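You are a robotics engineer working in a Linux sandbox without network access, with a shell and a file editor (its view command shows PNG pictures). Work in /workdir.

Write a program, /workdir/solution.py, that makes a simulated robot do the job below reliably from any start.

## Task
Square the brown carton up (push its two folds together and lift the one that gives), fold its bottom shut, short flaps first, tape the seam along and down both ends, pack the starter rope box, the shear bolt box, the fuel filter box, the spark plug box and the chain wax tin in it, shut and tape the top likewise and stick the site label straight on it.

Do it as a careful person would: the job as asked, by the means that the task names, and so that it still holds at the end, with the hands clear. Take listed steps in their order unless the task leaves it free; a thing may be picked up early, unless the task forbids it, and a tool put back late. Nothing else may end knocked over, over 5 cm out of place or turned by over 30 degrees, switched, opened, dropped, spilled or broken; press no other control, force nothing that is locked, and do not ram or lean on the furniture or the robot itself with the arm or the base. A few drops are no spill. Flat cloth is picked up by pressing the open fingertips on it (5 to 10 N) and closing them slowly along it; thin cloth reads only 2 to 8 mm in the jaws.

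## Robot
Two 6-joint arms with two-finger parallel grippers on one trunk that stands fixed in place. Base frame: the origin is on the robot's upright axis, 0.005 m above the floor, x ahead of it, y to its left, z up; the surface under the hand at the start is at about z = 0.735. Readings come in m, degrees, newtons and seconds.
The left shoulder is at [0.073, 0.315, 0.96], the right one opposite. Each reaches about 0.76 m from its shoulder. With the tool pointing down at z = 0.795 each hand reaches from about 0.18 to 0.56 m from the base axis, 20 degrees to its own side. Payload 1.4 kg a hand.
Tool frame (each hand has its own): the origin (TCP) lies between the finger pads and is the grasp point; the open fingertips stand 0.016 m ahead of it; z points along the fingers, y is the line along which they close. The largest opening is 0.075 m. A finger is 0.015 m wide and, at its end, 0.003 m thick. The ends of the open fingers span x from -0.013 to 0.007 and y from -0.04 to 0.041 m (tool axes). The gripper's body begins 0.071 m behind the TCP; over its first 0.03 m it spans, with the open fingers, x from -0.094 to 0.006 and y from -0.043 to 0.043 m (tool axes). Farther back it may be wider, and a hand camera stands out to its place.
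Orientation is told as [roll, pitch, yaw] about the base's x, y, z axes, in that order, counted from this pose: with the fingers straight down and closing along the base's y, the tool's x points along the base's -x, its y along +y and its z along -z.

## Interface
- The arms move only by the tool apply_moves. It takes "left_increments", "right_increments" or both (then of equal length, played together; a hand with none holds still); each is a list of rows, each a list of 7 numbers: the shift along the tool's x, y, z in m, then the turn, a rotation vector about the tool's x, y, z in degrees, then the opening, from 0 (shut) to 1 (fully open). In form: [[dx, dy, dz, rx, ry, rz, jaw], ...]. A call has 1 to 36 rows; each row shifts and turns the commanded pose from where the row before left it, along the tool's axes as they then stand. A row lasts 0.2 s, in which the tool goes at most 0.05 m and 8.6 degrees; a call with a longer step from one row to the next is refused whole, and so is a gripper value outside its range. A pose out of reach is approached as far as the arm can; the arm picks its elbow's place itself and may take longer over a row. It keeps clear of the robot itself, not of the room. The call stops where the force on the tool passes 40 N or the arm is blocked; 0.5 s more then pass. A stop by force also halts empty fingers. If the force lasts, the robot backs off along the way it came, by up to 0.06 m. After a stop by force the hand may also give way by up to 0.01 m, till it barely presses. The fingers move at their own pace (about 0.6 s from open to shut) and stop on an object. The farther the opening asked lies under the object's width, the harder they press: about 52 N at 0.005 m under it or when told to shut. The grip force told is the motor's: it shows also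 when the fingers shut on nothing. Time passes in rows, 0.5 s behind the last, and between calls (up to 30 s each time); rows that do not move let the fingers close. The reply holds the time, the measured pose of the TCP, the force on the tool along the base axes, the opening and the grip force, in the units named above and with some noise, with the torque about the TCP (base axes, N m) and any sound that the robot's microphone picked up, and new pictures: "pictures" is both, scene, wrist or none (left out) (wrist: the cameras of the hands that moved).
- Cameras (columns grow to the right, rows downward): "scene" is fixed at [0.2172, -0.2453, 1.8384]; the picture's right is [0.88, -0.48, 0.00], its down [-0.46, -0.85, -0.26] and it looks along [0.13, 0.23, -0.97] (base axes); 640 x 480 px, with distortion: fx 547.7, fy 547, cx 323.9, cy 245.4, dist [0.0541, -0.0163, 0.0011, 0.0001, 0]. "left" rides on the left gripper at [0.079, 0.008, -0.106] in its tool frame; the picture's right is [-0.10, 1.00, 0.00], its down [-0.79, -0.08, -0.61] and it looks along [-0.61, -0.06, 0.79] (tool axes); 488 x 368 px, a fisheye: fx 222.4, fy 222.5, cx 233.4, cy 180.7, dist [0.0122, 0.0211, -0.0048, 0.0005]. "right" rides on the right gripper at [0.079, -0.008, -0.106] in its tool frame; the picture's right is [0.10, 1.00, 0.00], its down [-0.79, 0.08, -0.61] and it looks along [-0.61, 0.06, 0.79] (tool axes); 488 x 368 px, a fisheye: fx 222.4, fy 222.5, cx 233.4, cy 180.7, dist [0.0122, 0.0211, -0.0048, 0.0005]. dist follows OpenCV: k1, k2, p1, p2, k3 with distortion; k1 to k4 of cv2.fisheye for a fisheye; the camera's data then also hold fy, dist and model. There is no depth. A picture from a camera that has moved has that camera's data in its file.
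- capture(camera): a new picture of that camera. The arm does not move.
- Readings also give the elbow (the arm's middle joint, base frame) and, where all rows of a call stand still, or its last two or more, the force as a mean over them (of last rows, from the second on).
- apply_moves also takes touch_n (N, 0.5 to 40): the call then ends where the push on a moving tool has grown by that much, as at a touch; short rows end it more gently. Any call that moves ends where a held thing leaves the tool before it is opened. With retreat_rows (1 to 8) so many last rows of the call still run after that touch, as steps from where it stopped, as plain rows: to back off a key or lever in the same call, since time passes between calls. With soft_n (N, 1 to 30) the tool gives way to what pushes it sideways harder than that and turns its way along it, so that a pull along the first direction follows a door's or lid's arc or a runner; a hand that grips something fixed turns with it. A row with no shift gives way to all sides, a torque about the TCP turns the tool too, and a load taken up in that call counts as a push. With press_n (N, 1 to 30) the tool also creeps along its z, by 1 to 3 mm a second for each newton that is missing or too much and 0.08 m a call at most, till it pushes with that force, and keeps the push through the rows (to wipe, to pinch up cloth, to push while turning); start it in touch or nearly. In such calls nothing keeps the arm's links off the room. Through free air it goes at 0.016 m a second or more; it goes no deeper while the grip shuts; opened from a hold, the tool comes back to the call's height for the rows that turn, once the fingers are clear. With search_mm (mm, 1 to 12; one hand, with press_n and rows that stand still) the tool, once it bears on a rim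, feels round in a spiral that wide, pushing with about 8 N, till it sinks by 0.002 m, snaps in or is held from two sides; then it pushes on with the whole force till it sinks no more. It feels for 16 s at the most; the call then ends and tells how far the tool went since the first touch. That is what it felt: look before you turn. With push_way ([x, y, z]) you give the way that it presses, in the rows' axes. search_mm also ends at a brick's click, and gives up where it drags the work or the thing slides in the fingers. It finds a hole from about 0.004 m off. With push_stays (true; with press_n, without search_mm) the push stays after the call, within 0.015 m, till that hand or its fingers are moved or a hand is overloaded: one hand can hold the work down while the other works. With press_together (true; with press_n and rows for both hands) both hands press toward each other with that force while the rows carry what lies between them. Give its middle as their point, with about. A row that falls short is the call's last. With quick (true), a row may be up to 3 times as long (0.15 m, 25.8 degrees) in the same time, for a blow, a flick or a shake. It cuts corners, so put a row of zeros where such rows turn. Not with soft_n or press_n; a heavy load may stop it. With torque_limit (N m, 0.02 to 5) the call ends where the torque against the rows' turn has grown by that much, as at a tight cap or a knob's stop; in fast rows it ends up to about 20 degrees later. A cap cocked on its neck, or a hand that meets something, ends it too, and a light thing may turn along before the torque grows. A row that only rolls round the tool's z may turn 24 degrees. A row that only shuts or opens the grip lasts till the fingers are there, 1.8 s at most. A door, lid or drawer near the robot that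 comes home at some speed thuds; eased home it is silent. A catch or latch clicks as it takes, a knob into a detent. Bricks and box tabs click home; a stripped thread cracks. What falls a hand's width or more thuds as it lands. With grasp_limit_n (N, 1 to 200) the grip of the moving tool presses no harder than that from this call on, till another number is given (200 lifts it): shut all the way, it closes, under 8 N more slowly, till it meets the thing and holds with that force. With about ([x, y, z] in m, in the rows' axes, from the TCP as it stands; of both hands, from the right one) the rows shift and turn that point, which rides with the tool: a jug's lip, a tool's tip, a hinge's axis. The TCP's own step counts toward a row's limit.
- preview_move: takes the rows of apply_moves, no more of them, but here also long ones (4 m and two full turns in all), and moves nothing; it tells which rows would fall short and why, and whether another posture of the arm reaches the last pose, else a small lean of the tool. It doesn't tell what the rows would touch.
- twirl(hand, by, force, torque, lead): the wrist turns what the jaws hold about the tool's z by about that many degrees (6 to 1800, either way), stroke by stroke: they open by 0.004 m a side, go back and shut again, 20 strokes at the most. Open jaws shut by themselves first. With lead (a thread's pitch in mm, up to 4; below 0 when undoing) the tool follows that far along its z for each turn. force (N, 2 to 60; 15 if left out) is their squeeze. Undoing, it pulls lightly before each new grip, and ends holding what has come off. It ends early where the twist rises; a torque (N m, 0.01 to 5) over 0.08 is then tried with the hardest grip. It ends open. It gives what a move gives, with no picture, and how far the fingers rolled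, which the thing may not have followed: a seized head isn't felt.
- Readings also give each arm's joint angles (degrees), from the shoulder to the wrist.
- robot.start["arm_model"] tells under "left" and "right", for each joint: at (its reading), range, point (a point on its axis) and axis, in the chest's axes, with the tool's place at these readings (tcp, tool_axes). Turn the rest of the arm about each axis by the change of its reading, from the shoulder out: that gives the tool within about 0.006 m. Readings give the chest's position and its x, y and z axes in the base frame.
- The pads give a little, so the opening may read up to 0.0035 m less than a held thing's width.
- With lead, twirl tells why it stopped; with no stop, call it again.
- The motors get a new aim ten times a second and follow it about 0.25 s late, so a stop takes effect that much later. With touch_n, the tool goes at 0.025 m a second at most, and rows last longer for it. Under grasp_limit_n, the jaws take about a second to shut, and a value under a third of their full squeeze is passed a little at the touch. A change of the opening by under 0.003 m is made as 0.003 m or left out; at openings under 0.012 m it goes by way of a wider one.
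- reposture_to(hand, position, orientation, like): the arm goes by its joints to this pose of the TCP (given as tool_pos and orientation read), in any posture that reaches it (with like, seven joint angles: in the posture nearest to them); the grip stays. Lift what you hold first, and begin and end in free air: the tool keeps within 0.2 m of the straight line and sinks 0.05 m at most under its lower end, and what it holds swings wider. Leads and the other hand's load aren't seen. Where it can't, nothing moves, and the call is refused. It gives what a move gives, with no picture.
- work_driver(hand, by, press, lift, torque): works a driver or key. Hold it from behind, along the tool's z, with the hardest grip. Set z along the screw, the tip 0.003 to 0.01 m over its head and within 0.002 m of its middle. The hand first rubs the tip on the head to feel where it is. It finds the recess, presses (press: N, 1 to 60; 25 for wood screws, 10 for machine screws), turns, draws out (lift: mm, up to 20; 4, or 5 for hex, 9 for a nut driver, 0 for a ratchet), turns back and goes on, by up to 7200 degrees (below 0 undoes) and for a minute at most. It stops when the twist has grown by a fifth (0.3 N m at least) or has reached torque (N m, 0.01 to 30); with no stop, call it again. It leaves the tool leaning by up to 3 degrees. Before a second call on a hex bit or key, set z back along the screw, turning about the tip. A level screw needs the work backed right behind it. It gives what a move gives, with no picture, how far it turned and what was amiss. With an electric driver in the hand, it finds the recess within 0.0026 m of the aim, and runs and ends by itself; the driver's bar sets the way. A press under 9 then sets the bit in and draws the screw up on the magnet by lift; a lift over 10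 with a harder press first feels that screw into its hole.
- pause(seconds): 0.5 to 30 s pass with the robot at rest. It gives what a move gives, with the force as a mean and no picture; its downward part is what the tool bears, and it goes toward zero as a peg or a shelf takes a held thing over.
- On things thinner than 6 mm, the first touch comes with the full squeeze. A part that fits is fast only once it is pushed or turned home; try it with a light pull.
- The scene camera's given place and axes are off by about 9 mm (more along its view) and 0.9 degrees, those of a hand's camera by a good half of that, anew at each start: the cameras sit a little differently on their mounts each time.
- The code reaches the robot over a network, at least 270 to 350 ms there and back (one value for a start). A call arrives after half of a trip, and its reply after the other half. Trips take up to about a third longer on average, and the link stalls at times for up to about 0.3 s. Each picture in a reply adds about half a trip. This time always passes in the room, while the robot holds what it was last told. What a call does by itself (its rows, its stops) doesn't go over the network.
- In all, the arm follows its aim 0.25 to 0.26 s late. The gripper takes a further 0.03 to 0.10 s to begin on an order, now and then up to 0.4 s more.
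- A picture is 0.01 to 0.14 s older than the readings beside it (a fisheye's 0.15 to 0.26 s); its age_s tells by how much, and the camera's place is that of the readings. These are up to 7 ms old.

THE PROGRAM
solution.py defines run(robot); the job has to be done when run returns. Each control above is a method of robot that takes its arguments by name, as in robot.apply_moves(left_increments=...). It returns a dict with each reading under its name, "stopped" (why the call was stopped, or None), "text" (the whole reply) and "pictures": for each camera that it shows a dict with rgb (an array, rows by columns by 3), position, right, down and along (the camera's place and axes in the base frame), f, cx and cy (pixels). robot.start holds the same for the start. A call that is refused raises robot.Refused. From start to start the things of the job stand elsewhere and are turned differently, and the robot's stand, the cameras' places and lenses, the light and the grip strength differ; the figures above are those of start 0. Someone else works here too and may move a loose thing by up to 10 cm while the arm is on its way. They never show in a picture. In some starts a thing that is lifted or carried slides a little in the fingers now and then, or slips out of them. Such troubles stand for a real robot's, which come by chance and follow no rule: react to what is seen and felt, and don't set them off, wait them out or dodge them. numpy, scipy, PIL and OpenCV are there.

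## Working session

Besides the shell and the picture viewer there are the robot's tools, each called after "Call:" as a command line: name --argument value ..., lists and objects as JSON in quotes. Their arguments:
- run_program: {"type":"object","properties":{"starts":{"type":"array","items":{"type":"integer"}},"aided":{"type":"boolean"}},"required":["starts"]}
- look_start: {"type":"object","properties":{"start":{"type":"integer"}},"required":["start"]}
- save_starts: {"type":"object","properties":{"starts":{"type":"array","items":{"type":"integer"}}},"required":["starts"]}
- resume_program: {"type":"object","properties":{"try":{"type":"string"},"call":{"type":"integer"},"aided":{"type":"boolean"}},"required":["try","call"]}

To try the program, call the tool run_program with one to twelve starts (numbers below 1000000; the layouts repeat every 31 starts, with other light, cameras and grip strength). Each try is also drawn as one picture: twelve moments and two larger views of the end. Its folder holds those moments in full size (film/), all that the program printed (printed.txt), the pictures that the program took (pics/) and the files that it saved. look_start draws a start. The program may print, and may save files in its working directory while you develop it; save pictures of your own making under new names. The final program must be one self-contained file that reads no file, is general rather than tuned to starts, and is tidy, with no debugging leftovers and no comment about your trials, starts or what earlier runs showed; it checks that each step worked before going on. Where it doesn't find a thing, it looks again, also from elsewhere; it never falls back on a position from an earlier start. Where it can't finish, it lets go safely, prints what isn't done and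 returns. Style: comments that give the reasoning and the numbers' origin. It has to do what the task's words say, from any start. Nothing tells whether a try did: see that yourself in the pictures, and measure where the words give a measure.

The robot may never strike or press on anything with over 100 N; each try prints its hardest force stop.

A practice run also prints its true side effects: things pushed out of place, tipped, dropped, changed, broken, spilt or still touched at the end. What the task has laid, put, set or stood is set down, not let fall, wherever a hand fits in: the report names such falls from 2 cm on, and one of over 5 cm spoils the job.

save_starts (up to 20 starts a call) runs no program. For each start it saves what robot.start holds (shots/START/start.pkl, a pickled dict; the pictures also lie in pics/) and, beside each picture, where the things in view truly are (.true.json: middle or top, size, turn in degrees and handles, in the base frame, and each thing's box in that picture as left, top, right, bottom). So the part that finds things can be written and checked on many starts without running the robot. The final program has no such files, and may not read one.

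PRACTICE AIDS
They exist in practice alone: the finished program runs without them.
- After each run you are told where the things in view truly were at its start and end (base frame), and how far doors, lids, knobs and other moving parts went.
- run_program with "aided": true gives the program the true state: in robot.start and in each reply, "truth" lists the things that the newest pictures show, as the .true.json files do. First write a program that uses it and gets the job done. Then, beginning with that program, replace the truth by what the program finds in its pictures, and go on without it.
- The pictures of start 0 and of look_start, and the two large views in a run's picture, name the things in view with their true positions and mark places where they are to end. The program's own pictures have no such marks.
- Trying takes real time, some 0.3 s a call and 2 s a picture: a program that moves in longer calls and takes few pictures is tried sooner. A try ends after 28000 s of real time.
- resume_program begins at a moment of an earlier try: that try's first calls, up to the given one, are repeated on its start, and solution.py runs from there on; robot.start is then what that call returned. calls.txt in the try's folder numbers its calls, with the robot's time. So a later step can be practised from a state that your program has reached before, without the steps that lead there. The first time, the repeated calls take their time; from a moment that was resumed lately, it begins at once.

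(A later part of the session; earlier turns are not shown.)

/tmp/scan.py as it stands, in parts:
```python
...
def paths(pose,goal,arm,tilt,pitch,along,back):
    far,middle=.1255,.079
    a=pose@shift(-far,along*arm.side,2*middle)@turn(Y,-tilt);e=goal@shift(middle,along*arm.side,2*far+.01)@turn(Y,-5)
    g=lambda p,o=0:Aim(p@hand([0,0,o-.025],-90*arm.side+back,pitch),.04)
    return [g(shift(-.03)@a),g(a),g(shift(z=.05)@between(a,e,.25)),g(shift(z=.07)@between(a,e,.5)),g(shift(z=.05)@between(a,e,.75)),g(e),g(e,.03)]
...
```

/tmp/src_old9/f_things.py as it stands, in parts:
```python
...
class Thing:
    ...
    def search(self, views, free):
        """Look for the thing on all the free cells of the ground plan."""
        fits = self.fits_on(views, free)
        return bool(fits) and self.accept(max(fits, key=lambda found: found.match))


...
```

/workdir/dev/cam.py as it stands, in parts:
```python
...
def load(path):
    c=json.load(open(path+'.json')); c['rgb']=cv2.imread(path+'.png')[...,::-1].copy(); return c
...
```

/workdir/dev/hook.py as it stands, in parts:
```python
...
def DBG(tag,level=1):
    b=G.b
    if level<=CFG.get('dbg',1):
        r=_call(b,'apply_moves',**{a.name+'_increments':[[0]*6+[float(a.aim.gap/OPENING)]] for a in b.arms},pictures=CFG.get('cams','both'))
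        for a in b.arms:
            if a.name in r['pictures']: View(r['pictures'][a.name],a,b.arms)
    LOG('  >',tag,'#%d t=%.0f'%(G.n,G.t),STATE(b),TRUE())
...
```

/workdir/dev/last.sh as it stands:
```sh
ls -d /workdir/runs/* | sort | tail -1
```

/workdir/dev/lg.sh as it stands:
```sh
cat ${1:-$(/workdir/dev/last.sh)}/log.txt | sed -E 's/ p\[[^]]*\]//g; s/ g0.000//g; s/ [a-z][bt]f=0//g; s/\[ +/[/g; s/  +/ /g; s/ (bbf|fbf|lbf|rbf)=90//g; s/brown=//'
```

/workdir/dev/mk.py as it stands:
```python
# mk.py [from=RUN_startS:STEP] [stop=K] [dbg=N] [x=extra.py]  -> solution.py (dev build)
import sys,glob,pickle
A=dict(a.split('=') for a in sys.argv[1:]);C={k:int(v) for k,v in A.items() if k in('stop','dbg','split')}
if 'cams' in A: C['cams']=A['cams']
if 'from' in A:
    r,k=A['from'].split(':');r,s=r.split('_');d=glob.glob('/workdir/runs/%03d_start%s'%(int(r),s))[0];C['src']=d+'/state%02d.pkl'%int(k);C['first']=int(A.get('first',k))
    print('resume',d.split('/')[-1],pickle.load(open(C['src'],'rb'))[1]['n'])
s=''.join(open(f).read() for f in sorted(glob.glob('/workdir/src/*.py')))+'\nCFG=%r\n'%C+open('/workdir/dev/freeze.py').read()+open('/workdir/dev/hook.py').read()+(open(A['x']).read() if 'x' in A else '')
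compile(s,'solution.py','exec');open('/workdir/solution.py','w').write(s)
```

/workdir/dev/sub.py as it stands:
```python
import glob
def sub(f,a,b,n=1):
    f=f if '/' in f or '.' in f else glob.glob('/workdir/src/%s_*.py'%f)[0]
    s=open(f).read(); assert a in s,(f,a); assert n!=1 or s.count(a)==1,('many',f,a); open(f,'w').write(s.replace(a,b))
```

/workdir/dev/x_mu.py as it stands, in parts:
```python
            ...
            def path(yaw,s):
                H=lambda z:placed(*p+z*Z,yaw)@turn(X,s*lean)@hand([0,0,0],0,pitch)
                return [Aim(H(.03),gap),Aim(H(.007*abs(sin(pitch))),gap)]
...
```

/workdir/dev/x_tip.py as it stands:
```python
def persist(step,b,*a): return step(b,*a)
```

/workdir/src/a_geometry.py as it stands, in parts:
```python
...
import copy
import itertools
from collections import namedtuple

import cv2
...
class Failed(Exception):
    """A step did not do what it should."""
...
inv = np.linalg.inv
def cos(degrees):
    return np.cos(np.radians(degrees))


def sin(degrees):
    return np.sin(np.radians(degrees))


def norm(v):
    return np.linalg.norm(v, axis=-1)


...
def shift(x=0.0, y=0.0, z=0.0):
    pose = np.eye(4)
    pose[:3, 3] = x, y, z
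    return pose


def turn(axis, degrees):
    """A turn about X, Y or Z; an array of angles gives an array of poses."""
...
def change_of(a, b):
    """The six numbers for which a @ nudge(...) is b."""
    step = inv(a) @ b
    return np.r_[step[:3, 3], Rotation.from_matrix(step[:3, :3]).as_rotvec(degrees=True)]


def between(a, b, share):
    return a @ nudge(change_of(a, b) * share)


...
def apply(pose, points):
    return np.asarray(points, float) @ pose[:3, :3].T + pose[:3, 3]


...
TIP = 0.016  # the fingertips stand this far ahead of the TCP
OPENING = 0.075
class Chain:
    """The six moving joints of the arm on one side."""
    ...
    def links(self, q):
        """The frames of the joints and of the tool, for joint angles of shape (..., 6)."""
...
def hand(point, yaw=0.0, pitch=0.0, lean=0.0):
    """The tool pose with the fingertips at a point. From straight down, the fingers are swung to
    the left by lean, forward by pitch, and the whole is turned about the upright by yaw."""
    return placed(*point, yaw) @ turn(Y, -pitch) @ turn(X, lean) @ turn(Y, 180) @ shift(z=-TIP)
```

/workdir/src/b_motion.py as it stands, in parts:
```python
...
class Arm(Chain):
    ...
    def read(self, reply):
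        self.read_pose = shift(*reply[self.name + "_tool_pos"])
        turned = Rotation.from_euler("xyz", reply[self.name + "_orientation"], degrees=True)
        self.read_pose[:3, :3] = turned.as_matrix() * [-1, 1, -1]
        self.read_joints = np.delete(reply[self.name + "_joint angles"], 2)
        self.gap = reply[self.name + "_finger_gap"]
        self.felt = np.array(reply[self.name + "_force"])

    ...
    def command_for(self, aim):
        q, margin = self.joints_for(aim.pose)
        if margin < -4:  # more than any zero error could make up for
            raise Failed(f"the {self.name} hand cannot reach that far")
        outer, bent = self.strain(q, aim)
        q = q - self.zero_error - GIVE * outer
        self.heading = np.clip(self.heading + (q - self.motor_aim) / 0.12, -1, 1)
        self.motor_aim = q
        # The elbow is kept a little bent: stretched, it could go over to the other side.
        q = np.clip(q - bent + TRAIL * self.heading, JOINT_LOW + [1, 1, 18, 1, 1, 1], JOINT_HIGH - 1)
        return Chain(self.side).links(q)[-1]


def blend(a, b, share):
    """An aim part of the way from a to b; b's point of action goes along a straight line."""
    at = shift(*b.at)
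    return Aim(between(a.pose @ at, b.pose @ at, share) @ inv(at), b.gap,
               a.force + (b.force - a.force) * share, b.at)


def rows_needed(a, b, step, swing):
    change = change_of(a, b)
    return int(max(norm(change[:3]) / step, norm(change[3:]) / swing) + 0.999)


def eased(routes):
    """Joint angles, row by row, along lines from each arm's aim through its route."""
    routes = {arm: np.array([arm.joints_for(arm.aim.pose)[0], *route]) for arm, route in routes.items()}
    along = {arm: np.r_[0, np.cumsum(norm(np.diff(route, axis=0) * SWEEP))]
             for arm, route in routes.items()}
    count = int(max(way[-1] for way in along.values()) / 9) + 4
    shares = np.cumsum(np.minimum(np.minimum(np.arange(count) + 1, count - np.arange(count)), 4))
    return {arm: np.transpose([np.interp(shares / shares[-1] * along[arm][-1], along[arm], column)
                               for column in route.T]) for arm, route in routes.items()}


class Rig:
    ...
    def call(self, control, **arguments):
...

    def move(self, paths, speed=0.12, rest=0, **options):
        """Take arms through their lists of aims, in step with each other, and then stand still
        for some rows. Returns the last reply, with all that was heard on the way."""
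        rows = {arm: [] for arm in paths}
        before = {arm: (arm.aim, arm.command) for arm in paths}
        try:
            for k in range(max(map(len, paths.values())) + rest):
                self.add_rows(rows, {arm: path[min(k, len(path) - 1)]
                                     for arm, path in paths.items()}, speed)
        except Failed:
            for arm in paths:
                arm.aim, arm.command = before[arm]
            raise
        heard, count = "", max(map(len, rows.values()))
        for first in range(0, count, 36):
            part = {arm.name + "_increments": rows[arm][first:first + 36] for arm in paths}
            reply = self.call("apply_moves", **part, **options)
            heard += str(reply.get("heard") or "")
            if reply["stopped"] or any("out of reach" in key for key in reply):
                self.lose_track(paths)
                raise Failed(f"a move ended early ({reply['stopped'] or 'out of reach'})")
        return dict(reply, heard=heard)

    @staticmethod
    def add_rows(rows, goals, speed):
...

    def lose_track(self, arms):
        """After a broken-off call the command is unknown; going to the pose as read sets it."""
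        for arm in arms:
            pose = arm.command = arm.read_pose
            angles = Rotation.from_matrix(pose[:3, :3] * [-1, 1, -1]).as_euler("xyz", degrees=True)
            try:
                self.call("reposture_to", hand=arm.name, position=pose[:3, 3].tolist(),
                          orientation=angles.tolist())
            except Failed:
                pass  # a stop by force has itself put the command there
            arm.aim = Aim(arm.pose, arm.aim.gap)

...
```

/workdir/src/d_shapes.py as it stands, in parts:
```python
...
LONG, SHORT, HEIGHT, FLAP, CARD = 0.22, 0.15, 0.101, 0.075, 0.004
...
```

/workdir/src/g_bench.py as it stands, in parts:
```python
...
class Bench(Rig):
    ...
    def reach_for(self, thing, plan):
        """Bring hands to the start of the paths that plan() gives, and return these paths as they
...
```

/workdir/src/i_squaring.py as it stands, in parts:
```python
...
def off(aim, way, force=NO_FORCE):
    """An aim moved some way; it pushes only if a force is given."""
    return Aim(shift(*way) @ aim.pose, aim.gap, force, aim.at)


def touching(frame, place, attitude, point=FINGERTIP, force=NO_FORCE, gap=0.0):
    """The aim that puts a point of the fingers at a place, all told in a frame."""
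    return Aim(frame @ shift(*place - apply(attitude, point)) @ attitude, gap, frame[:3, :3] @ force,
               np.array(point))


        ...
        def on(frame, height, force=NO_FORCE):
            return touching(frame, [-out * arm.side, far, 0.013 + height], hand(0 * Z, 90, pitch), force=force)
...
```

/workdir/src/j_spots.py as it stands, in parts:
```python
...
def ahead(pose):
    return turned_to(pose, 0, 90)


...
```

Call:
resume_program --try "099_start29" --call 38 --aided true

```text
start 29: the program ran to its end; ended at 257 s after 48 calls; force stops 0; side effects: none; picture: runs/100_start29/film.png
truly, at the start (base frame, m): brown carton middle [0.372, -0.087, 0.75], turned -88.0 degrees; starter rope box middle [0.488, 0.338, 0.76], turned -155.0 degrees; brown carton inside top [0.327, -0.088, 0.826], turned -88.0 degrees; shear bolt box middle [0.358, 0.243, 0.763], turned -155.0 degrees; fuel filter box middle [0.391, 0.119, 0.767], turned -26.0 degrees; spark plug box middle [0.298, 0.126, 0.761], turned -99.0 degrees; chain wax tin middle [0.219, -0.616, 0.765], turned -48.0 degrees; site label middle [0.538, 0.153, 0.823], turned -97.0 degrees; brown carton front bottom flap middle [0.283, -0.089, 0.75], turned to 0.0 degrees (shut 90.0, open 0.0); brown carton left bottom flap middle [0.286, -0.054, 0.756], turned to 0.0 degrees (shut 90.0, open 0.0); brown carton back bottom flap middle [0.288, -0.239, 0.759], turned to 0.0 degrees (shut 90.0, open 0.0); brown carton left wall middle [0.371, -0.052, 0.756], turned to 2.0 degrees (shut 90.0, open 0.0); brown carton back wall middle [0.376, -0.236, 0.759], turned to 178.0 degrees (shut 90.0, open 0.0); brown carton front top flap middle [0.461, -0.084, 0.75],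 turned to 0.0 degrees (shut 90.0, open 0.0); brown carton left top flap middle [0.456, -0.049, 0.756], turned to 0.0 degrees (shut 90.0, open 0.0); brown carton back top flap middle [0.465, -0.234, 0.759], turned to 0.0 degrees (shut 90.0, open 0.0)
truly, at the end (base frame, m): brown carton middle [0.235, -0.162, 0.874], turned -90.0 degrees; starter rope box middle [0.488, 0.338, 0.76], turned -155.0 degrees; brown carton inside top [0.312, -0.162, 0.919], turned -90.0 degrees; shear bolt box middle [0.358, 0.243, 0.763], turned -155.0 degrees; fuel filter box middle [0.345, 0.344, 0.767], turned 45.0 degrees; spark plug box middle [0.298, 0.126, 0.761], turned -99.0 degrees; chain wax tin middle [0.219, -0.616, 0.765], turned -48.0 degrees; site label middle [0.538, 0.153, 0.823], turned -97.0 degrees; brown carton front bottom flap middle [0.235, -0.162, 0.963], turned to 0.3 degrees (shut 90.0, open 0.0); brown carton right bottom flap middle [0.314, -0.261, 0.952], turned to 35.4 degrees (shut 90.0, open 0.0); brown carton left bottom flap middle [0.312, -0.055, 0.959], turned to -5.9 degrees (shut 90.0, open 0.0); brown carton back bottom flap middle [0.389, -0.18, 0.963], turned to -2.0 degrees (shut 90.0, open 0.0); brown carton left wall middle [0.312, -0.059, 0.874], turned to 82.9 degrees (shut 90.0, open 0.0); brown carton right wall middle [0.311, -0.283, 0.874], turned to 82.9 degrees (shut 90.0, open 0.0); brown carton back wall middle [0.388, -0.18, 0.874], turned to 97.1 degrees (shut 90.0, open 0.0); brown carton front top flap middle [0.236, -0.162, 0.785], turned to 1.2 degrees (shut 90.0, open 0.0)
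truly, parts that move: brown carton front bottom flap turns from 90 (shut) to 0 (open) degrees: 0 at the start, 0 to 1.3 on the way, 0.3 at the end; brown carton left bottom flap turns from 90 (shut) to 0 (open) degrees: 0 at the start, -18.5 to 0 on the way, -5.9 at the end; brown carton back bottom flap turns from 90 (shut) to 0 (open) degrees: 0 at the start, -8 to 0.2 on the way, -2 at the end; brown carton left wall turns from 90 (shut) to 0 (open) degrees: 2 at the start, 2 to 135 on the way, 82.9 at the end; brown carton back wall turns from 90 (shut) to 0 (open) degrees: 178 at the start, 45 to 178 on the way, 97.1 at the end; brown carton front top flap turns from 90 (shut) to 0 (open) degrees: 0 at the start, 0 to 1.6 on the way, 1.2 at the end; brown carton left top flap turns from 90 (shut) to 0 (open) degrees: 0 at the start, 0 to 0 on the way, -0 at the end; brown carton back top flap turns from 90 (shut) to 0 (open) degrees: 0 at the start, 0 to 1.1 on the way, 0.8 at the end
Once more, since a move ended early (stopped in row 29 (left hand): the held thing left the tool; the commanded pose is now the measured one).
Once more, since the carton is not where the hands expect it.
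Once more, since a move ended early (stopped in row 22 (left hand): the held thing left the tool; the commanded pose is now the measured one).
FAIL the carton is not where the hands expect it
```

```bash
cd /workdir && sh dev/lg.sh | cut -c1-200
```

```text
== 2 stand it on end #38 t=0 cpu=0
 tip [0.3 -0.1] -96 ['right']
 fit #41 carton [0.37 -0.17] [-90 87 1 0 0 -2] m0.74 1158 d[1 3 0] lw=87 [0.375, -0.165] -90
 > astride #43 t=140 |l e[0 1 0] 0d F[0 0 -2] g0 |r e[-1 -1 -2] 1d F[-2 0 0] g73 lw=87 [0.375, -0.165] -90
 > pinched #45 t=146 |l e[0 1 0] 0d F[0 -1 -1] g0 |r e[7 5 8] 2d F[-1 0 2] g29 bbf=-8 lw=84 [0.385, -0.161] -93
 fit #48 carton [0.304 -0.098] [-97 85 0 0 0 -1] m0.83 1264 d[4 2 -1] lw=83 [0.233, -0.075] -96
== 3 fold the bottom's short flaps #48 t=161 cpu=13
 spot [0.304 -0.098] -96 0.015 here
 fit #50 carton [0.3 -0.092] [-96 83 1 -1 -1 -2] m0.76 1133 d[-4 5 1] lw=83 [0.233, -0.075] -96
 !! #51 {'stopped': 'stopped in row 29 (left hand): the held thing left the tool; the commanded pose is now the measured one'} |l e[6 -24 111] 62d F[0 0 0] g17 |r e[-12 15 81] 59d F[0 0 1] g16
 FAILED #53 a move ended early (stopped in row 29 (left hand): the held thing left the tool; the commanded pose is now the measured one)
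 spot [0.3 -0.092] -95 0.015 here
 fit #59 carton [0.268 -0.146] [-112 84 2 -1 -1 -1] m0.60 1025 d[-33 -53 -17] lw=84 rbf=34 [0.206, -0.107] -113
 FAILED #59 the carton is not where the hands expect it
 spot [0.3 -0.1] -90 0.015 
 fit #64 carton [0.267 -0.145] [-113 84 1 -1 -2 -1] m0.85 1192 d[-1 1 -1] lw=84 rbf=34 [0.206, -0.107] -113
 > astride #66 t=208 |l e[0 0 0] 0d F[2 0 1] g35 |r e[-1 0 2] 0d F[1 -1 2] g39 lw=84 rbf=34 [0.206, -0.107] -113
 > pinched #68 t=213 |l e[0 0 0] 0d F[2 -1 1] g35 |r e[0 0 2] 1d F[0 0 1] g2 lw=85 rbf=34 [0.205, -0.107] -113
 fit #70 carton [0.301 -0.101] [-92 84 1 -1 -1 -2] m0.84 921 d[3 -2 -1] lw=85 rbf=34 [0.231, -0.092] -91
 spot [0.301 -0.101] -91 0.01333 here
 fit #72 carton [0.299 -0.101] [-91 85 1 -1 -1 -1] m0.58 1123 d[-2 0 1] lw=85 rbf=34 [0.231, -0.092] -91
 !! #73 {'stopped': 'stopped in row 22 (left hand): the held thing left the tool; the commanded pose is now the measured one'} |l e[-1 -22 97] 79d F[0 -1 0] g17 |r e[-10 17 87] 78d F[0 0 0] g17
 FAILED #75 a move ended early (stopped in row 22 (left hand): the held thing left the tool; the commanded pose is now the measured one)
 spot [0.299 -0.101] -90 0.015 here
 fit #81 carton NO [0.302 -0.167] [-85 81 -3 3 -3 -1] m0.36 1074 d[3 -66 6] lbf=-5 lw=82 rbf=35 [0.235, -0.162] -90
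 fit #81 carton NO [0.302 -0.167] [-85 81 -3 3 -3 -1] m0.36 1074 d[3 -66 6] lbf=-5 lw=82 rbf=35 [0.235, -0.162] -90
 fit #81 carton NO [0.305 -0.171] [-89 82 0 0 -2 -3] m0.48 1119 d[6 -70 2] lbf=-5 lw=82 rbf=35 [0.235, -0.162] -90
 fit #83 carton [0.307 -0.171] [-90 82 1 3 -1 -2] m0.70 1227 d[7 -70 1] lbf=-5 lw=82 rbf=35 [0.235, -0.162] -90
 FAILED #83 the carton is not where the hands expect it
reach_for:1355 <- reach_for_carton:1359 <- fold_flaps:2020 <- fold_short_flaps:2310 <- persist:1401 <- run:2450
 > fail #86 t=257 |l e[0 0 0] 0d F[2 0 0] g35 |r e[0 -1 -2] 0d F[1 -1 2] g35 lbf=-5 lw=82 rbf=35 [0.235, -0.162] -90
```

```bash
cd /workdir && cat > /tmp/e.py <<'E'
exec(open('/workdir/dev/sub.py').read())
s=open('/workdir/src/b_motion.py').read()
a=s.index('    def move(self');b=s.index('    def lose_track')
new='''    def move(self, paths, speed=0.12, rest=0, **options):
        """Take arms through their lists of aims, in step with each other, and then stand still
        for some rows. Returns the last reply, with all that was heard on the way."""
        ways, heard = in_step(paths, speed, rest), ""
        rows = [{arm: (arm.command_for(aim), aim.gap) for arm, aim in zip(ways, aims)}
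                for aims in zip(*ways.values())]
        while rows:
            rows = within_limits(rows)
            part = {arm.name + "_increments": [arm.increment(*row[arm]) for row in rows[:36]] for arm in paths}
            reply, done = self.call("apply_moves", **part, **options), 36
            heard += str(reply.get("heard") or "")
            if reply["stopped"] or any("out of reach" in key for key in reply):
                self.lose_track(paths)
                # The robot also takes fingers that come off a flap for a slip; then the move goes on.
                slip = re.search(r"row (\\d+) \\((\\w+) hand\\): the held thing left", reply["stopped"] or "")
                if not slip or getattr(self, slip[2]).load.thing:
                    raise Failed(f"a move ended early ({reply['stopped'] or 'out of reach'})")
                done = min(int(slip[1]), len(rows) - 1) or 1
            rows = rows[done:]
        for arm, way in ways.items():
            arm.aim = way[-1]
        return dict(reply, heard=heard)

'''
s=s[:a]+new+s[b:]
s=s.replace('''def eased(routes):''','''def in_step(paths, speed, rest):
    """Each arm's aims along its path, in rows of 0.2 s; a turn counts as a shift 0.2 m from its
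    axis, and a force builds up by 2 N a row at most."""
    ways = {arm: [arm.aim] for arm in paths}
    for k in range(max(map(len, paths.values())) + rest):
        legs = [(ways[arm][-1], path[min(k, len(path) - 1)]) for arm, path in paths.items()]
        count = max(max(rows_needed(a.pose, b.pose, 0.2 * speed, np.degrees(speed)),
                        int(norm(b.force - a.force) / 2), 1) for a, b in legs)
        for way, (a, b) in zip(ways.values(), legs):
            way += [blend(a, b, (n + 1) / count) for n in range(count)]
    return {arm: way[1:] for arm, way in ways.items()}


def within_limits(rows):
    """Rows of (command, gap) for each arm, with those cut up that are longer than the robot takes."""
    short, last = [], {arm: (arm.command, None) for arm in rows[0]}
    for row in rows:
        parts = max(1, *(rows_needed(last[arm][0], row[arm][0], 0.049, 8.5) for arm in row))
        short += [{arm: (between(last[arm][0], command, (n + 1) / parts), gap)
                   for arm, (command, gap) in row.items()} for n in range(parts)]
        last = row
    return short


def eased(routes):''')
s=s.replace('''@ inv(at), b.gap,
''','''@ inv(at), a.gap if b.gap is None else b.gap,
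''')
s=s.replace('''        return Chain(self.side).links(q)[-1]
''','''        return Chain(self.side).links(q)[-1]

    def increment(self, command, gap):
        row = [*change_of(self.command, command).tolist(), float(gap / OPENING)]
        self.command, self.aim = command, self.aim._replace(gap=gap)
        return row
''')
open('/workdir/src/b_motion.py','w').write(s)
sub('a','import itertools\n','import itertools\nimport re\n')
E
python3 /tmp/e.py && grep -h "held thing" runs/*/log.txt | cut -c1-140 | sort | uniq | head; python3 dev/mk.py from=100_29:3 stop=4 split=3 x=dev/x_tip.py
```

```text
  !! #23 {'stopped': 'stopped in row 5 (left hand): the held thing left the tool; the commanded pose is now the measured one'} |l e[0 0 2] 0
  !! #51 {'stopped': 'stopped in row 29 (left hand): the held thing left the tool; the commanded pose is now the measured one'} |l e[  6 -24
  !! #62 {'stopped': 'stopped in row 5 (right hand): the held thing left the tool; the commanded pose is now the measured one'} |l e[ 0  0 -
  !! #73 {'stopped': 'stopped in row 22 (left hand): the held thing left the tool; the commanded pose is now the measured one'} |l e[ -1 -22
  FAILED #24 a move ended early (stopped in row 5 (left hand): the held thing left the tool; the commanded pose is now the measured one)
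  FAILED #53 a move ended early (stopped in row 29 (left hand): the held thing left the tool; the commanded pose is now the measured one)
  FAILED #63 a move ended early (stopped in row 5 (right hand): the held thing left the tool; the commanded pose is now the measured one)
  FAILED #75 a move ended early (stopped in row 22 (left hand): the held thing left the tool; the commanded pose is now the measured one)
resume 100_start29 48
```

Call:
resume_program --try "100_start29" --call 48 --aided true

```text
start 29: the program ran to its end; ended at 265 s after 41 calls; force stops 0; side effects: sp filter on the floor; sp bolts on the floor; sp carton left bottom is still touched; sp carton front top is still touched; picture: runs/101_start29/film.png
truly, at the start (base frame, m): brown carton middle [0.372, -0.087, 0.75], turned -88.0 degrees; starter rope box middle [0.488, 0.338, 0.76], turned -155.0 degrees; brown carton inside top [0.327, -0.088, 0.826], turned -88.0 degrees; shear bolt box middle [0.358, 0.243, 0.763], turned -155.0 degrees; fuel filter box middle [0.391, 0.119, 0.767], turned -26.0 degrees; spark plug box middle [0.298, 0.126, 0.761], turned -99.0 degrees; chain wax tin middle [0.219, -0.616, 0.765], turned -48.0 degrees; site label middle [0.538, 0.153, 0.823], turned -97.0 degrees; brown carton front bottom flap middle [0.283, -0.089, 0.75], turned to 0.0 degrees (shut 90.0, open 0.0); brown carton left bottom flap middle [0.286, -0.054, 0.756], turned to 0.0 degrees (shut 90.0, open 0.0); brown carton back bottom flap middle [0.288, -0.239, 0.759], turned to 0.0 degrees (shut 90.0, open 0.0); brown carton left wall middle [0.371, -0.052, 0.756], turned to 2.0 degrees (shut 90.0, open 0.0); brown carton back wall middle [0.376,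 -0.236, 0.759], turned to 178.0 degrees (shut 90.0, open 0.0); brown carton front top flap middle [0.461, -0.084, 0.75], turned to 0.0 degrees (shut 90.0, open 0.0); brown carton left top flap middle [0.456, -0.049, 0.756], turned to 0.0 degrees (shut 90.0, open 0.0); brown carton back top flap middle [0.465, -0.234, 0.759], turned to 0.0 degrees (shut 90.0, open 0.0)
truly, at the end (base frame, m): brown carton middle [0.266, 0.373, 0.901], turned -22.0 degrees; starter rope box middle [0.509, 0.365, 0.76], turned -165.0 degrees; brown carton inside top [0.297, 0.454, 0.921], turned -22.0 degrees; shear bolt box middle [0.357, 0.937, 0.023], turned -110.0 degrees; spark plug box middle [0.347, 0.316, 0.761], turned 55.0 degrees; chain wax tin middle [0.219, -0.616, 0.765], turned -48.0 degrees; site label middle [0.538, 0.153, 0.823], turned -97.0 degrees; brown carton left bottom flap middle [0.244, 0.442, 0.968], turned to 17.8 degrees (shut 90.0, open 0.0); brown carton front bottom flap middle [0.264, 0.388, 0.987], turned to -19.9 degrees (shut 90.0, open 0.0); brown carton left wall middle [0.238, 0.428, 0.885], turned to 31.5 degrees (shut 90.0, open 0.0); brown carton back bottom flap middle [0.42, 0.427, 0.971], turned to -4.6 degrees (shut 90.0, open 0.0); brown carton left top flap middle [0.236, 0.397, 0.806], turned to 9.5 degrees (shut 90.0, open 0.0); brown carton front top flap middle [0.26, 0.342, 0.818], turned to -7.6 degrees (shut 90.0, open 0.0); brown carton back wall middle [0.415, 0.397, 0.887], turned to 148.5 degrees (shut 90.0, open 0.0); brown carton right bottom flap middle [0.448, 0.354, 0.986], turned to -20.1 degrees (shut 90.0, open 0.0); brown carton right wall middle [0.442, 0.342, 0.903], turned to 31.5 degrees (shut 90.0, open 0.0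)
truly, parts that move: brown carton front bottom flap turns from 90 (shut) to 0 (open) degrees: 0 at the start, -38.7 to 1.3 on the way, -19.9 at the end; brown carton left bottom flap turns from 90 (shut) to 0 (open) degrees: 0 at the start, -8.9 to 28.9 on the way, 17.8 at the end; brown carton back bottom flap turns from 90 (shut) to 0 (open) degrees: 0 at the start, -8 to 0.2 on the way, -4.6 at the end; brown carton left wall turns from 90 (shut) to 0 (open) degrees: 2 at the start, 2 to 88.6 on the way, 31.5 at the end; brown carton back wall turns from 90 (shut) to 0 (open) degrees: 178 at the start, 91.4 to 178 on the way, 148.5 at the end; brown carton front top flap turns from 90 (shut) to 0 (open) degrees: 0 at the start, -21.1 to 0 on the way, -7.6 at the end; brown carton left top flap turns from 90 (shut) to 0 (open) degrees: 0 at the start, 0 to 22.8 on the way, 9.5 at the end; brown carton back top flap turns from 90 (shut) to 0 (open) degrees: 0 at the start, 0 to 29.2 on the way, 21.7 at the end
FAIL the carton is nowhere to be seen
```

```bash
cd /workdir && sh dev/lg.sh | cut -c1-200; python3 dev/vw.py 101_29 52,54,56 0 lrs 500 1.3
```

```text
== 3 fold the bottom's short flaps #48 t=0 cpu=0
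 spot [0.304 -0.098] -96 0.015 here
 fit #50 carton [0.301 -0.093] [-96 83 1 -1 0 0] m0.77 1116 d[-3 5 1] lw=83 [0.233, -0.075] -96
 > 3/13 #52 t=172 |l e[0 0 1] 0d F[-1 2 -1] g35 |r e[0 0 2] 0d F[1 0 1] g37 lw=83 [0.233, -0.075] -96
 > 6/13 #54 t=175 |l e[6 12 -3] 3d F[3 8 8] g37 |r e[-4 -9 -6] 3d F[0 -6 3] g37 lbf=21 lw=88 rbf=47 [0.231, -0.09] -96
 !! #55 {'stopped': 'stopped in row 14 (left hand): the held thing left the tool; the commanded pose is now the measured one'} |l e[4 -12 9] 42d F[0 0 0] g18 |r e[-12 1 -16] 40d F[-1 0 0] g17
 > 9/13 #59 t=188 |l e[7 -4 29] 7d F[-2 6 12] g3 |r e[12 -18 10] 8d F[0 -12 13] g0 bbf=-4 fbf=-11 lbf=12 ltf=6 lw=14 rbf=-19 rtf=-2 [0.273, -0.068] -99
 > 12/13 #61 t=191 |l e[34 -21 56] 12d F[4 2 17] g3 |r e[30 -21 21] 9d F[2 -8 18] g0 bbf=-4 btf=27 fbf=-29 lbf=24 lw=11 rbf=-43 [0.31, -0.071] -98
 > 13/13 #63 t=200 |l e[44 -29 56] 15d F[4 1 15] g4 |r e[34 -16 25] 9d F[4 -7 15] g0 bbf=-4 btf=29 fbf=-38 lbf=28 lw=11 rbf=-51 rtf=-26 [0.318, -0.07] -98
 folded |l e[44 -29 56] 15d F[4 1 15] g4 |r e[34 -16 25] 9d F[4 -7 15] g0 bbf=-4 btf=29 fbf=-38 lbf=28 lw=11 rbf=-51 rtf=-26 [0.318, -0.07] -98
 > 3/6 #65 t=204 |l e[16 -4 30] 5d F[3 1 11] g2 |r e[5 4 10] 2d F[2 1 4] g0 bbf=-4 btf=21 fbf=-29 ftf=-21 lbf=24 lw=15 rbf=-25 [0.284, -0.063] -106
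 > 6/6 #67 t=209 |l e[4 3 -6] 2d F[-1 -1 -3] g2 |r e[-3 2 -1] 1d F[-2 1 -2] g0 bbf=-5 fbf=-20 ftf=-12 lbf=12 ltf=12 lw=9 rbf=-20 [0.29, 0.024] -103
 fit #68 carton NO [0.318 -0.127] [-86 96 3 90 1 90] m0.12 1167 d[17 -34 9] bbf=-5 fbf=-20 ftf=-12 lbf=12 ltf=12 lw=9 rbf=-20 [0.291, 0.024] -103
 fit #68 carton NO [0.289 0.223] [-109 50 1 91 -1 90] m0.36 469 d[-12 316 -13] bbf=-5 fbf=-20 ftf=-12 lbf=12 ltf=12 lw=9 rbf=-20 [0.291, 0.024] -103
 fit #70 carton NO [0.28 -0.066] [-86 76 0 90 0 90] m0.03 1231 d[-21 27 10] bbf=-4 fbf=-20 lbf=6 ltf=11 lw=23 rbf=-20 rtf=-12 [0.199, 0.058] -94
 fit #70 carton NO [0.221 -0.249] [-166 87 1 90 0 90] m0.36 801 d[-80 -156 -70] bbf=-4 fbf=-20 lbf=6 ltf=11 lw=23 rbf=-20 rtf=-12 [0.199, 0.058] -94
 fit #72 carton NO [0.328 -0.082] [-76 82 1 90 0 89] m0.24 1681 d[27 11 20] bbf=-4 fbf=-20 ltf=10 lw=24 rbf=-20 rtf=-12 [0.175, 0.099] -90
 fit #72 carton NO [0.307 0.411] [-101 85 1 90 0 90] m0.29 481 d[7 504 -5] bbf=-4 fbf=-20 ltf=10 lw=24 rbf=-20 rtf=-12 [0.175, 0.099] -90
 !! #79 {'heard': 'thud, thud, thud'} |l e[-180 -39 16] 22d F[8 1 4] g2 |r e[1 -1 1] 0d F[1 -1 2] g0
 fit #88 carton NO [0.367 -0.064] [-110 87 2 90 0 90] m0.06 2218 d[67 29 -15] bbf=-4 fbf=-19 ftf=-7 lbf=17 ltf=9 lw=31 rbf=-20 [0.266, 0.373] -22
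 fit #88 carton NO [0.355 0.39 ] [-168 125 1 82 1 90] m0.17 1877 d[54 483 -73] bbf=-4 fbf=-19 ftf=-7 lbf=17 ltf=9 lw=31 rbf=-20 [0.266, 0.373] -22
 FAILED #88 the carton is nowhere to be seen
find:1349 <- fold_flaps:2035 <- fold_short_flaps:2319 <- persist:2474 <- run:2459
 > fail #89 t=264 |l e[36 12 16] 10d F[6 2 2] g2 |r e[-1 0 0] 0d F[2 -1 1] g0 bbf=-4 fbf=-19 ftf=-7 lbf=17 ltf=9 lw=31 rbf=-20 [0.266, 0.373] -22
```

View /workdir/v/a.png

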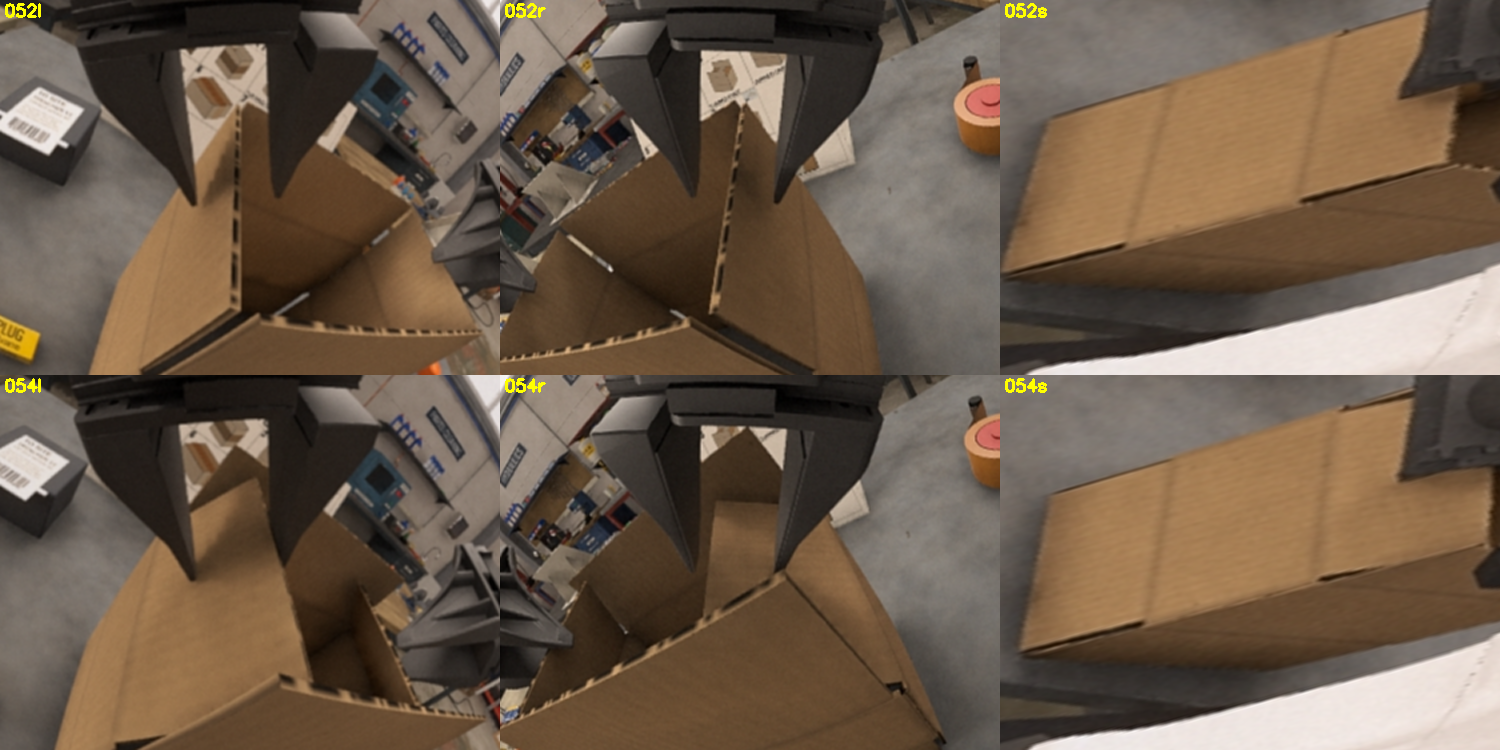

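```bash
cd /workdir && cat > /tmp/e.py <<'E'
exec(open('/workdir/dev/sub.py').read())
s=open('/workdir/src/b_motion.py').read()
a=s.index('        rows = [{arm: (arm.command_for');b=s.index('        for arm, way in ways.items():\n            arm.aim = way[-1]')
s=s[:a]+'''        rows = within_limits([{arm: (arm.command_for(aim), aim.gap) for arm, aim in zip(ways, aims)}
                              for aims in zip(*ways.values())])
        for first in range(0, len(rows), 36):
            part = {arm.name + "_increments": [arm.increment(*row[arm]) for row in rows[first:first + 36]]
                    for arm in paths}
            reply = self.call("apply_moves", **part, **options)
            heard += str(reply.get("heard") or "")
            if reply["stopped"] or any("out of reach" in key for key in reply):
                self.lose_track(paths)
                raise Failed(f"a move ended early ({reply['stopped'] or 'out of reach'})")
'''+s[b:]
open('/workdir/src/b_motion.py','w').write(s)
sub('a','import re\n','')
E
python3 /tmp/e.py; cat > dev/x_a.py <<'E'
def persist(step,b,*a): return step(b,*a)
def extra(b):
    c=b.carton
    def at(arm,angle,r,lean,force=(0,0),out=0.,gap=.045):
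        top=ahead(c.top)@shift(0,arm.side*LONG/2,-CARD)
        place=apply(turn(X,arm.side*angle),[0,arm.side*(CARD+out),r])
        return touching(top,place,turn(X,-arm.side*lean)@hand(0*Z,0,15),[.006,arm.side*gap/2,TIP],[0,-arm.side*force[0],-force[1]],gap)
    L,R=b.arms
    b.reach_for(c,lambda:{a:[off(at(a,0,.056,30,out=.012),.06*Z)] for a in b.arms})
    b.move({L:[at(L,0,.056,30,out=.012)],R:[at(R,0,.056,15,out=.012)]},speed=.05)
    b.move({L:[at(L,0,.056,30,out=.012),at(L,0,.056,30)],R:[at(R,0,.02,15,out=.012),at(R,0,.02,15)]},speed=.05);DBG('0')
    for ang in (8,16,24,32,42,55,70,90):
        F=3
        b.move({L:[at(L,ang,.056,30,(F*cos(ang),F*sin(ang)))],R:[at(R,0,.02,15,(F*cos(ang),0))]},speed=.05);DBG('%d'%ang)
    b.move({L:[at(L,a,.056,30) for a in (75,60,45,30)]},speed=.05);DBG('back')
E
python3 dev/mk.py from=100_29:3 stop=3 x=dev/x_a.py
```

```text
resume 100_start29 48
```

Call:
resume_program --try "100_start29" --call 48 --aided true

```text
start 29: the program ran to its end; ended at 200 s after 23 calls; force stops 0; side effects: sp carton right bottom is still touched; picture: runs/102_start29/film.png
truly, at the start (base frame, m): brown carton middle [0.372, -0.087, 0.75], turned -88.0 degrees; starter rope box middle [0.488, 0.338, 0.76], turned -155.0 degrees; brown carton inside top [0.327, -0.088, 0.826], turned -88.0 degrees; shear bolt box middle [0.358, 0.243, 0.763], turned -155.0 degrees; fuel filter box middle [0.391, 0.119, 0.767], turned -26.0 degrees; spark plug box middle [0.298, 0.126, 0.761], turned -99.0 degrees; chain wax tin middle [0.219, -0.616, 0.765], turned -48.0 degrees; site label middle [0.538, 0.153, 0.823], turned -97.0 degrees; brown carton front bottom flap middle [0.283, -0.089, 0.75], turned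 to 0.0 degrees (shut 90.0, open 0.0); brown carton left bottom flap middle [0.286, -0.054, 0.756], turned to 0.0 degrees (shut 90.0, open 0.0); brown carton back bottom flap middle [0.288, -0.239, 0.759], turned to 0.0 degrees (shut 90.0, open 0.0); brown carton left wall middle [0.371, -0.052, 0.756], turned to 2.0 degrees (shut 90.0, open 0.0); brown carton back wall middle [0.376, -0.236, 0.759], turned to 178.0 degrees (shut 90.0, open 0.0); brown carton front top flap middle [0.461, -0.084, 0.75], turned to 0.0 degrees (shut 90.0, open 0.0); brown carton left top flap middle [0.456, -0.049, 0.756], turned to 0.0 degrees (shut 90.0, open 0.0); brown carton back top flap middle [0.465, -0.234, 0.759], turned to 0.0 degrees (shut 90.0, open 0.0)
truly, at the end (base frame, m): brown carton middle [0.234, -0.083, 0.874], turned -97.0 degrees; starter rope box middle [0.488, 0.338, 0.76], turned -155.0 degrees; brown carton inside top [0.311, -0.092, 0.919], turned -97.0 degrees; shear bolt box middle [0.358, 0.243, 0.763], turned -155.0 degrees; fuel filter box middle [0.345, 0.344, 0.767], turned 45.0 degrees; spark plug box middle [0.298, 0.126, 0.761], turned -99.0 degrees; chain wax tin middle [0.219, -0.616, 0.765], turned -48.0 degrees; site label middle [0.538, 0.153, 0.823], turned -97.0 degrees; brown carton right bottom flap middle [0.297, -0.205, 0.959], turned to 1.5 degrees (shut 90.0, open 0.0); brown carton left bottom flap middle [0.319, -0.011, 0.948], turned to 45.2 degrees (shut 90.0, open 0.0); brown carton right wall middle [0.297, -0.206, 0.874], turned to 87.2 degrees (shut 90.0, open 0.0); brown carton front bottom flap middle [0.233, -0.082, 0.963], turned to -1.5 degrees (shut 90.0, open 0.0); brown carton back bottom flap middle [0.386, -0.108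, 0.963], turned to 0.2 degrees (shut 90.0, open 0.0); brown carton left wall middle [0.323, 0.016, 0.874], turned to 87.2 degrees (shut 90.0, open 0.0); brown carton back wall middle [0.386, -0.108, 0.874], turned to 92.8 degrees (shut 90.0, open 0.0); brown carton right top flap middle [0.297, -0.206, 0.789], turned to -0.0 degrees (shut 90.0, open 0.0)
truly, parts that move: brown carton front bottom flap turns from 90 (shut) to 0 (open) degrees: 0 at the start, -2.6 to 1.1 on the way, -1.5 at the end; brown carton left bottom flap turns from 90 (shut) to 0 (open) degrees: 0 at the start, 0 to 84.3 on the way, 45.2 at the end; brown carton back bottom flap turns from 90 (shut) to 0 (open) degrees: 0 at the start, 0 to 0.2 on the way, 0.2 at the end; brown carton left wall turns from 90 (shut) to 0 (open) degrees: 2 at the start, 2 to 87.4 on the way, 87.2 at the end; brown carton back wall turns from 90 (shut) to 0 (open) degrees: 178 at the start, 92.6 to 178 on the way, 92.8 at the end; brown carton front top flap turns from 90 (shut) to 0 (open) degrees: 0 at the start, 0 to 0 on the way, 0 at the end; brown carton left top flap turns from 90 (shut) to 0 (open) degrees: 0 at the start, 0 to 0 on the way, -0 at the end; brown carton back top flap turns from 90 (shut) to 0 (open) degrees: 0 at the start, 0 to 0 on the way, 0 at the end
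```

```bash
cd /workdir && sh dev/lg.sh | cut -c1-200
```

```text
 fit #50 carton [0.302 -0.093] [-96 83 1 -1 1 0] m0.72 1219 d[-2 5 0] lw=83 [0.233, -0.075] -96
 > 0 #53 t=173 |l e[1 -1 -1] 0d F[-2 2 -2] g44 |r e[0 -1 -2] 1d F[-2 -1 -2] g45 lw=83 [0.233, -0.075] -96
 > 8 #55 t=175 |l e[-1 -2 -1] 1d F[-2 5 -2] g44 |r e[2 2 0] 0d F[-2 -4 -2] g45 lbf=9 lw=83 rbf=3 [0.234, -0.075] -96
 > 16 #57 t=178 |l e[1 1 -1] 0d F[-2 5 0] g44 |r e[2 1 -1] 0d F[-2 -4 -1] g45 lbf=13 lw=83 rbf=3 [0.235, -0.076] -96
 > 24 #59 t=181 |l e[1 4 0] 1d F[-2 7 2] g44 |r e[2 1 -1] 0d F[-2 -3 0] g45 lbf=17 lw=83 rbf=3 [0.235, -0.076] -96
 > 32 #61 t=184 |l e[1 4 1] 1d F[-2 6 2] g44 |r e[2 1 -1] 0d F[-1 -3 -1] g45 lbf=24 lw=83 rbf=3 [0.235, -0.077] -96
 > 42 #63 t=186 |l e[0 4 2] 1d F[-2 5 3] g44 |r e[2 0 -1] 0d F[-1 -1 0] g45 lbf=34 lw=84 rbf=3 [0.235, -0.077] -96
 > 55 #65 t=189 |l e[0 4 3] 0d F[0 2 6] g44 |r e[2 0 -1] 0d F[0 -2 0] g45 fbf=-2 lbf=46 lw=84 rbf=3 [0.235, -0.078] -96
 > 70 #67 t=192 |l e[0 2 5] 0d F[-1 4 6] g44 |r e[2 -2 -1] 1d F[-1 -1 -1] g45 fbf=-2 lbf=61 lw=85 rbf=3 [0.235, -0.081] -96
 > 90 #69 t=195 |l e[2 -1 4] 1d F[1 0 5] g44 |r e[0 -3 -2] 1d F[0 0 0] g45 lbf=84 lw=87 [0.234, -0.083] -97
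 > back #71 t=199 |l e[-1 -2 1] 0d F[-1 -1 0] g44 |r e[0 -3 -2] 1d F[0 0 2] g45 lbf=45 lw=87 [0.234, -0.083] -97
== END #71 t=199
```

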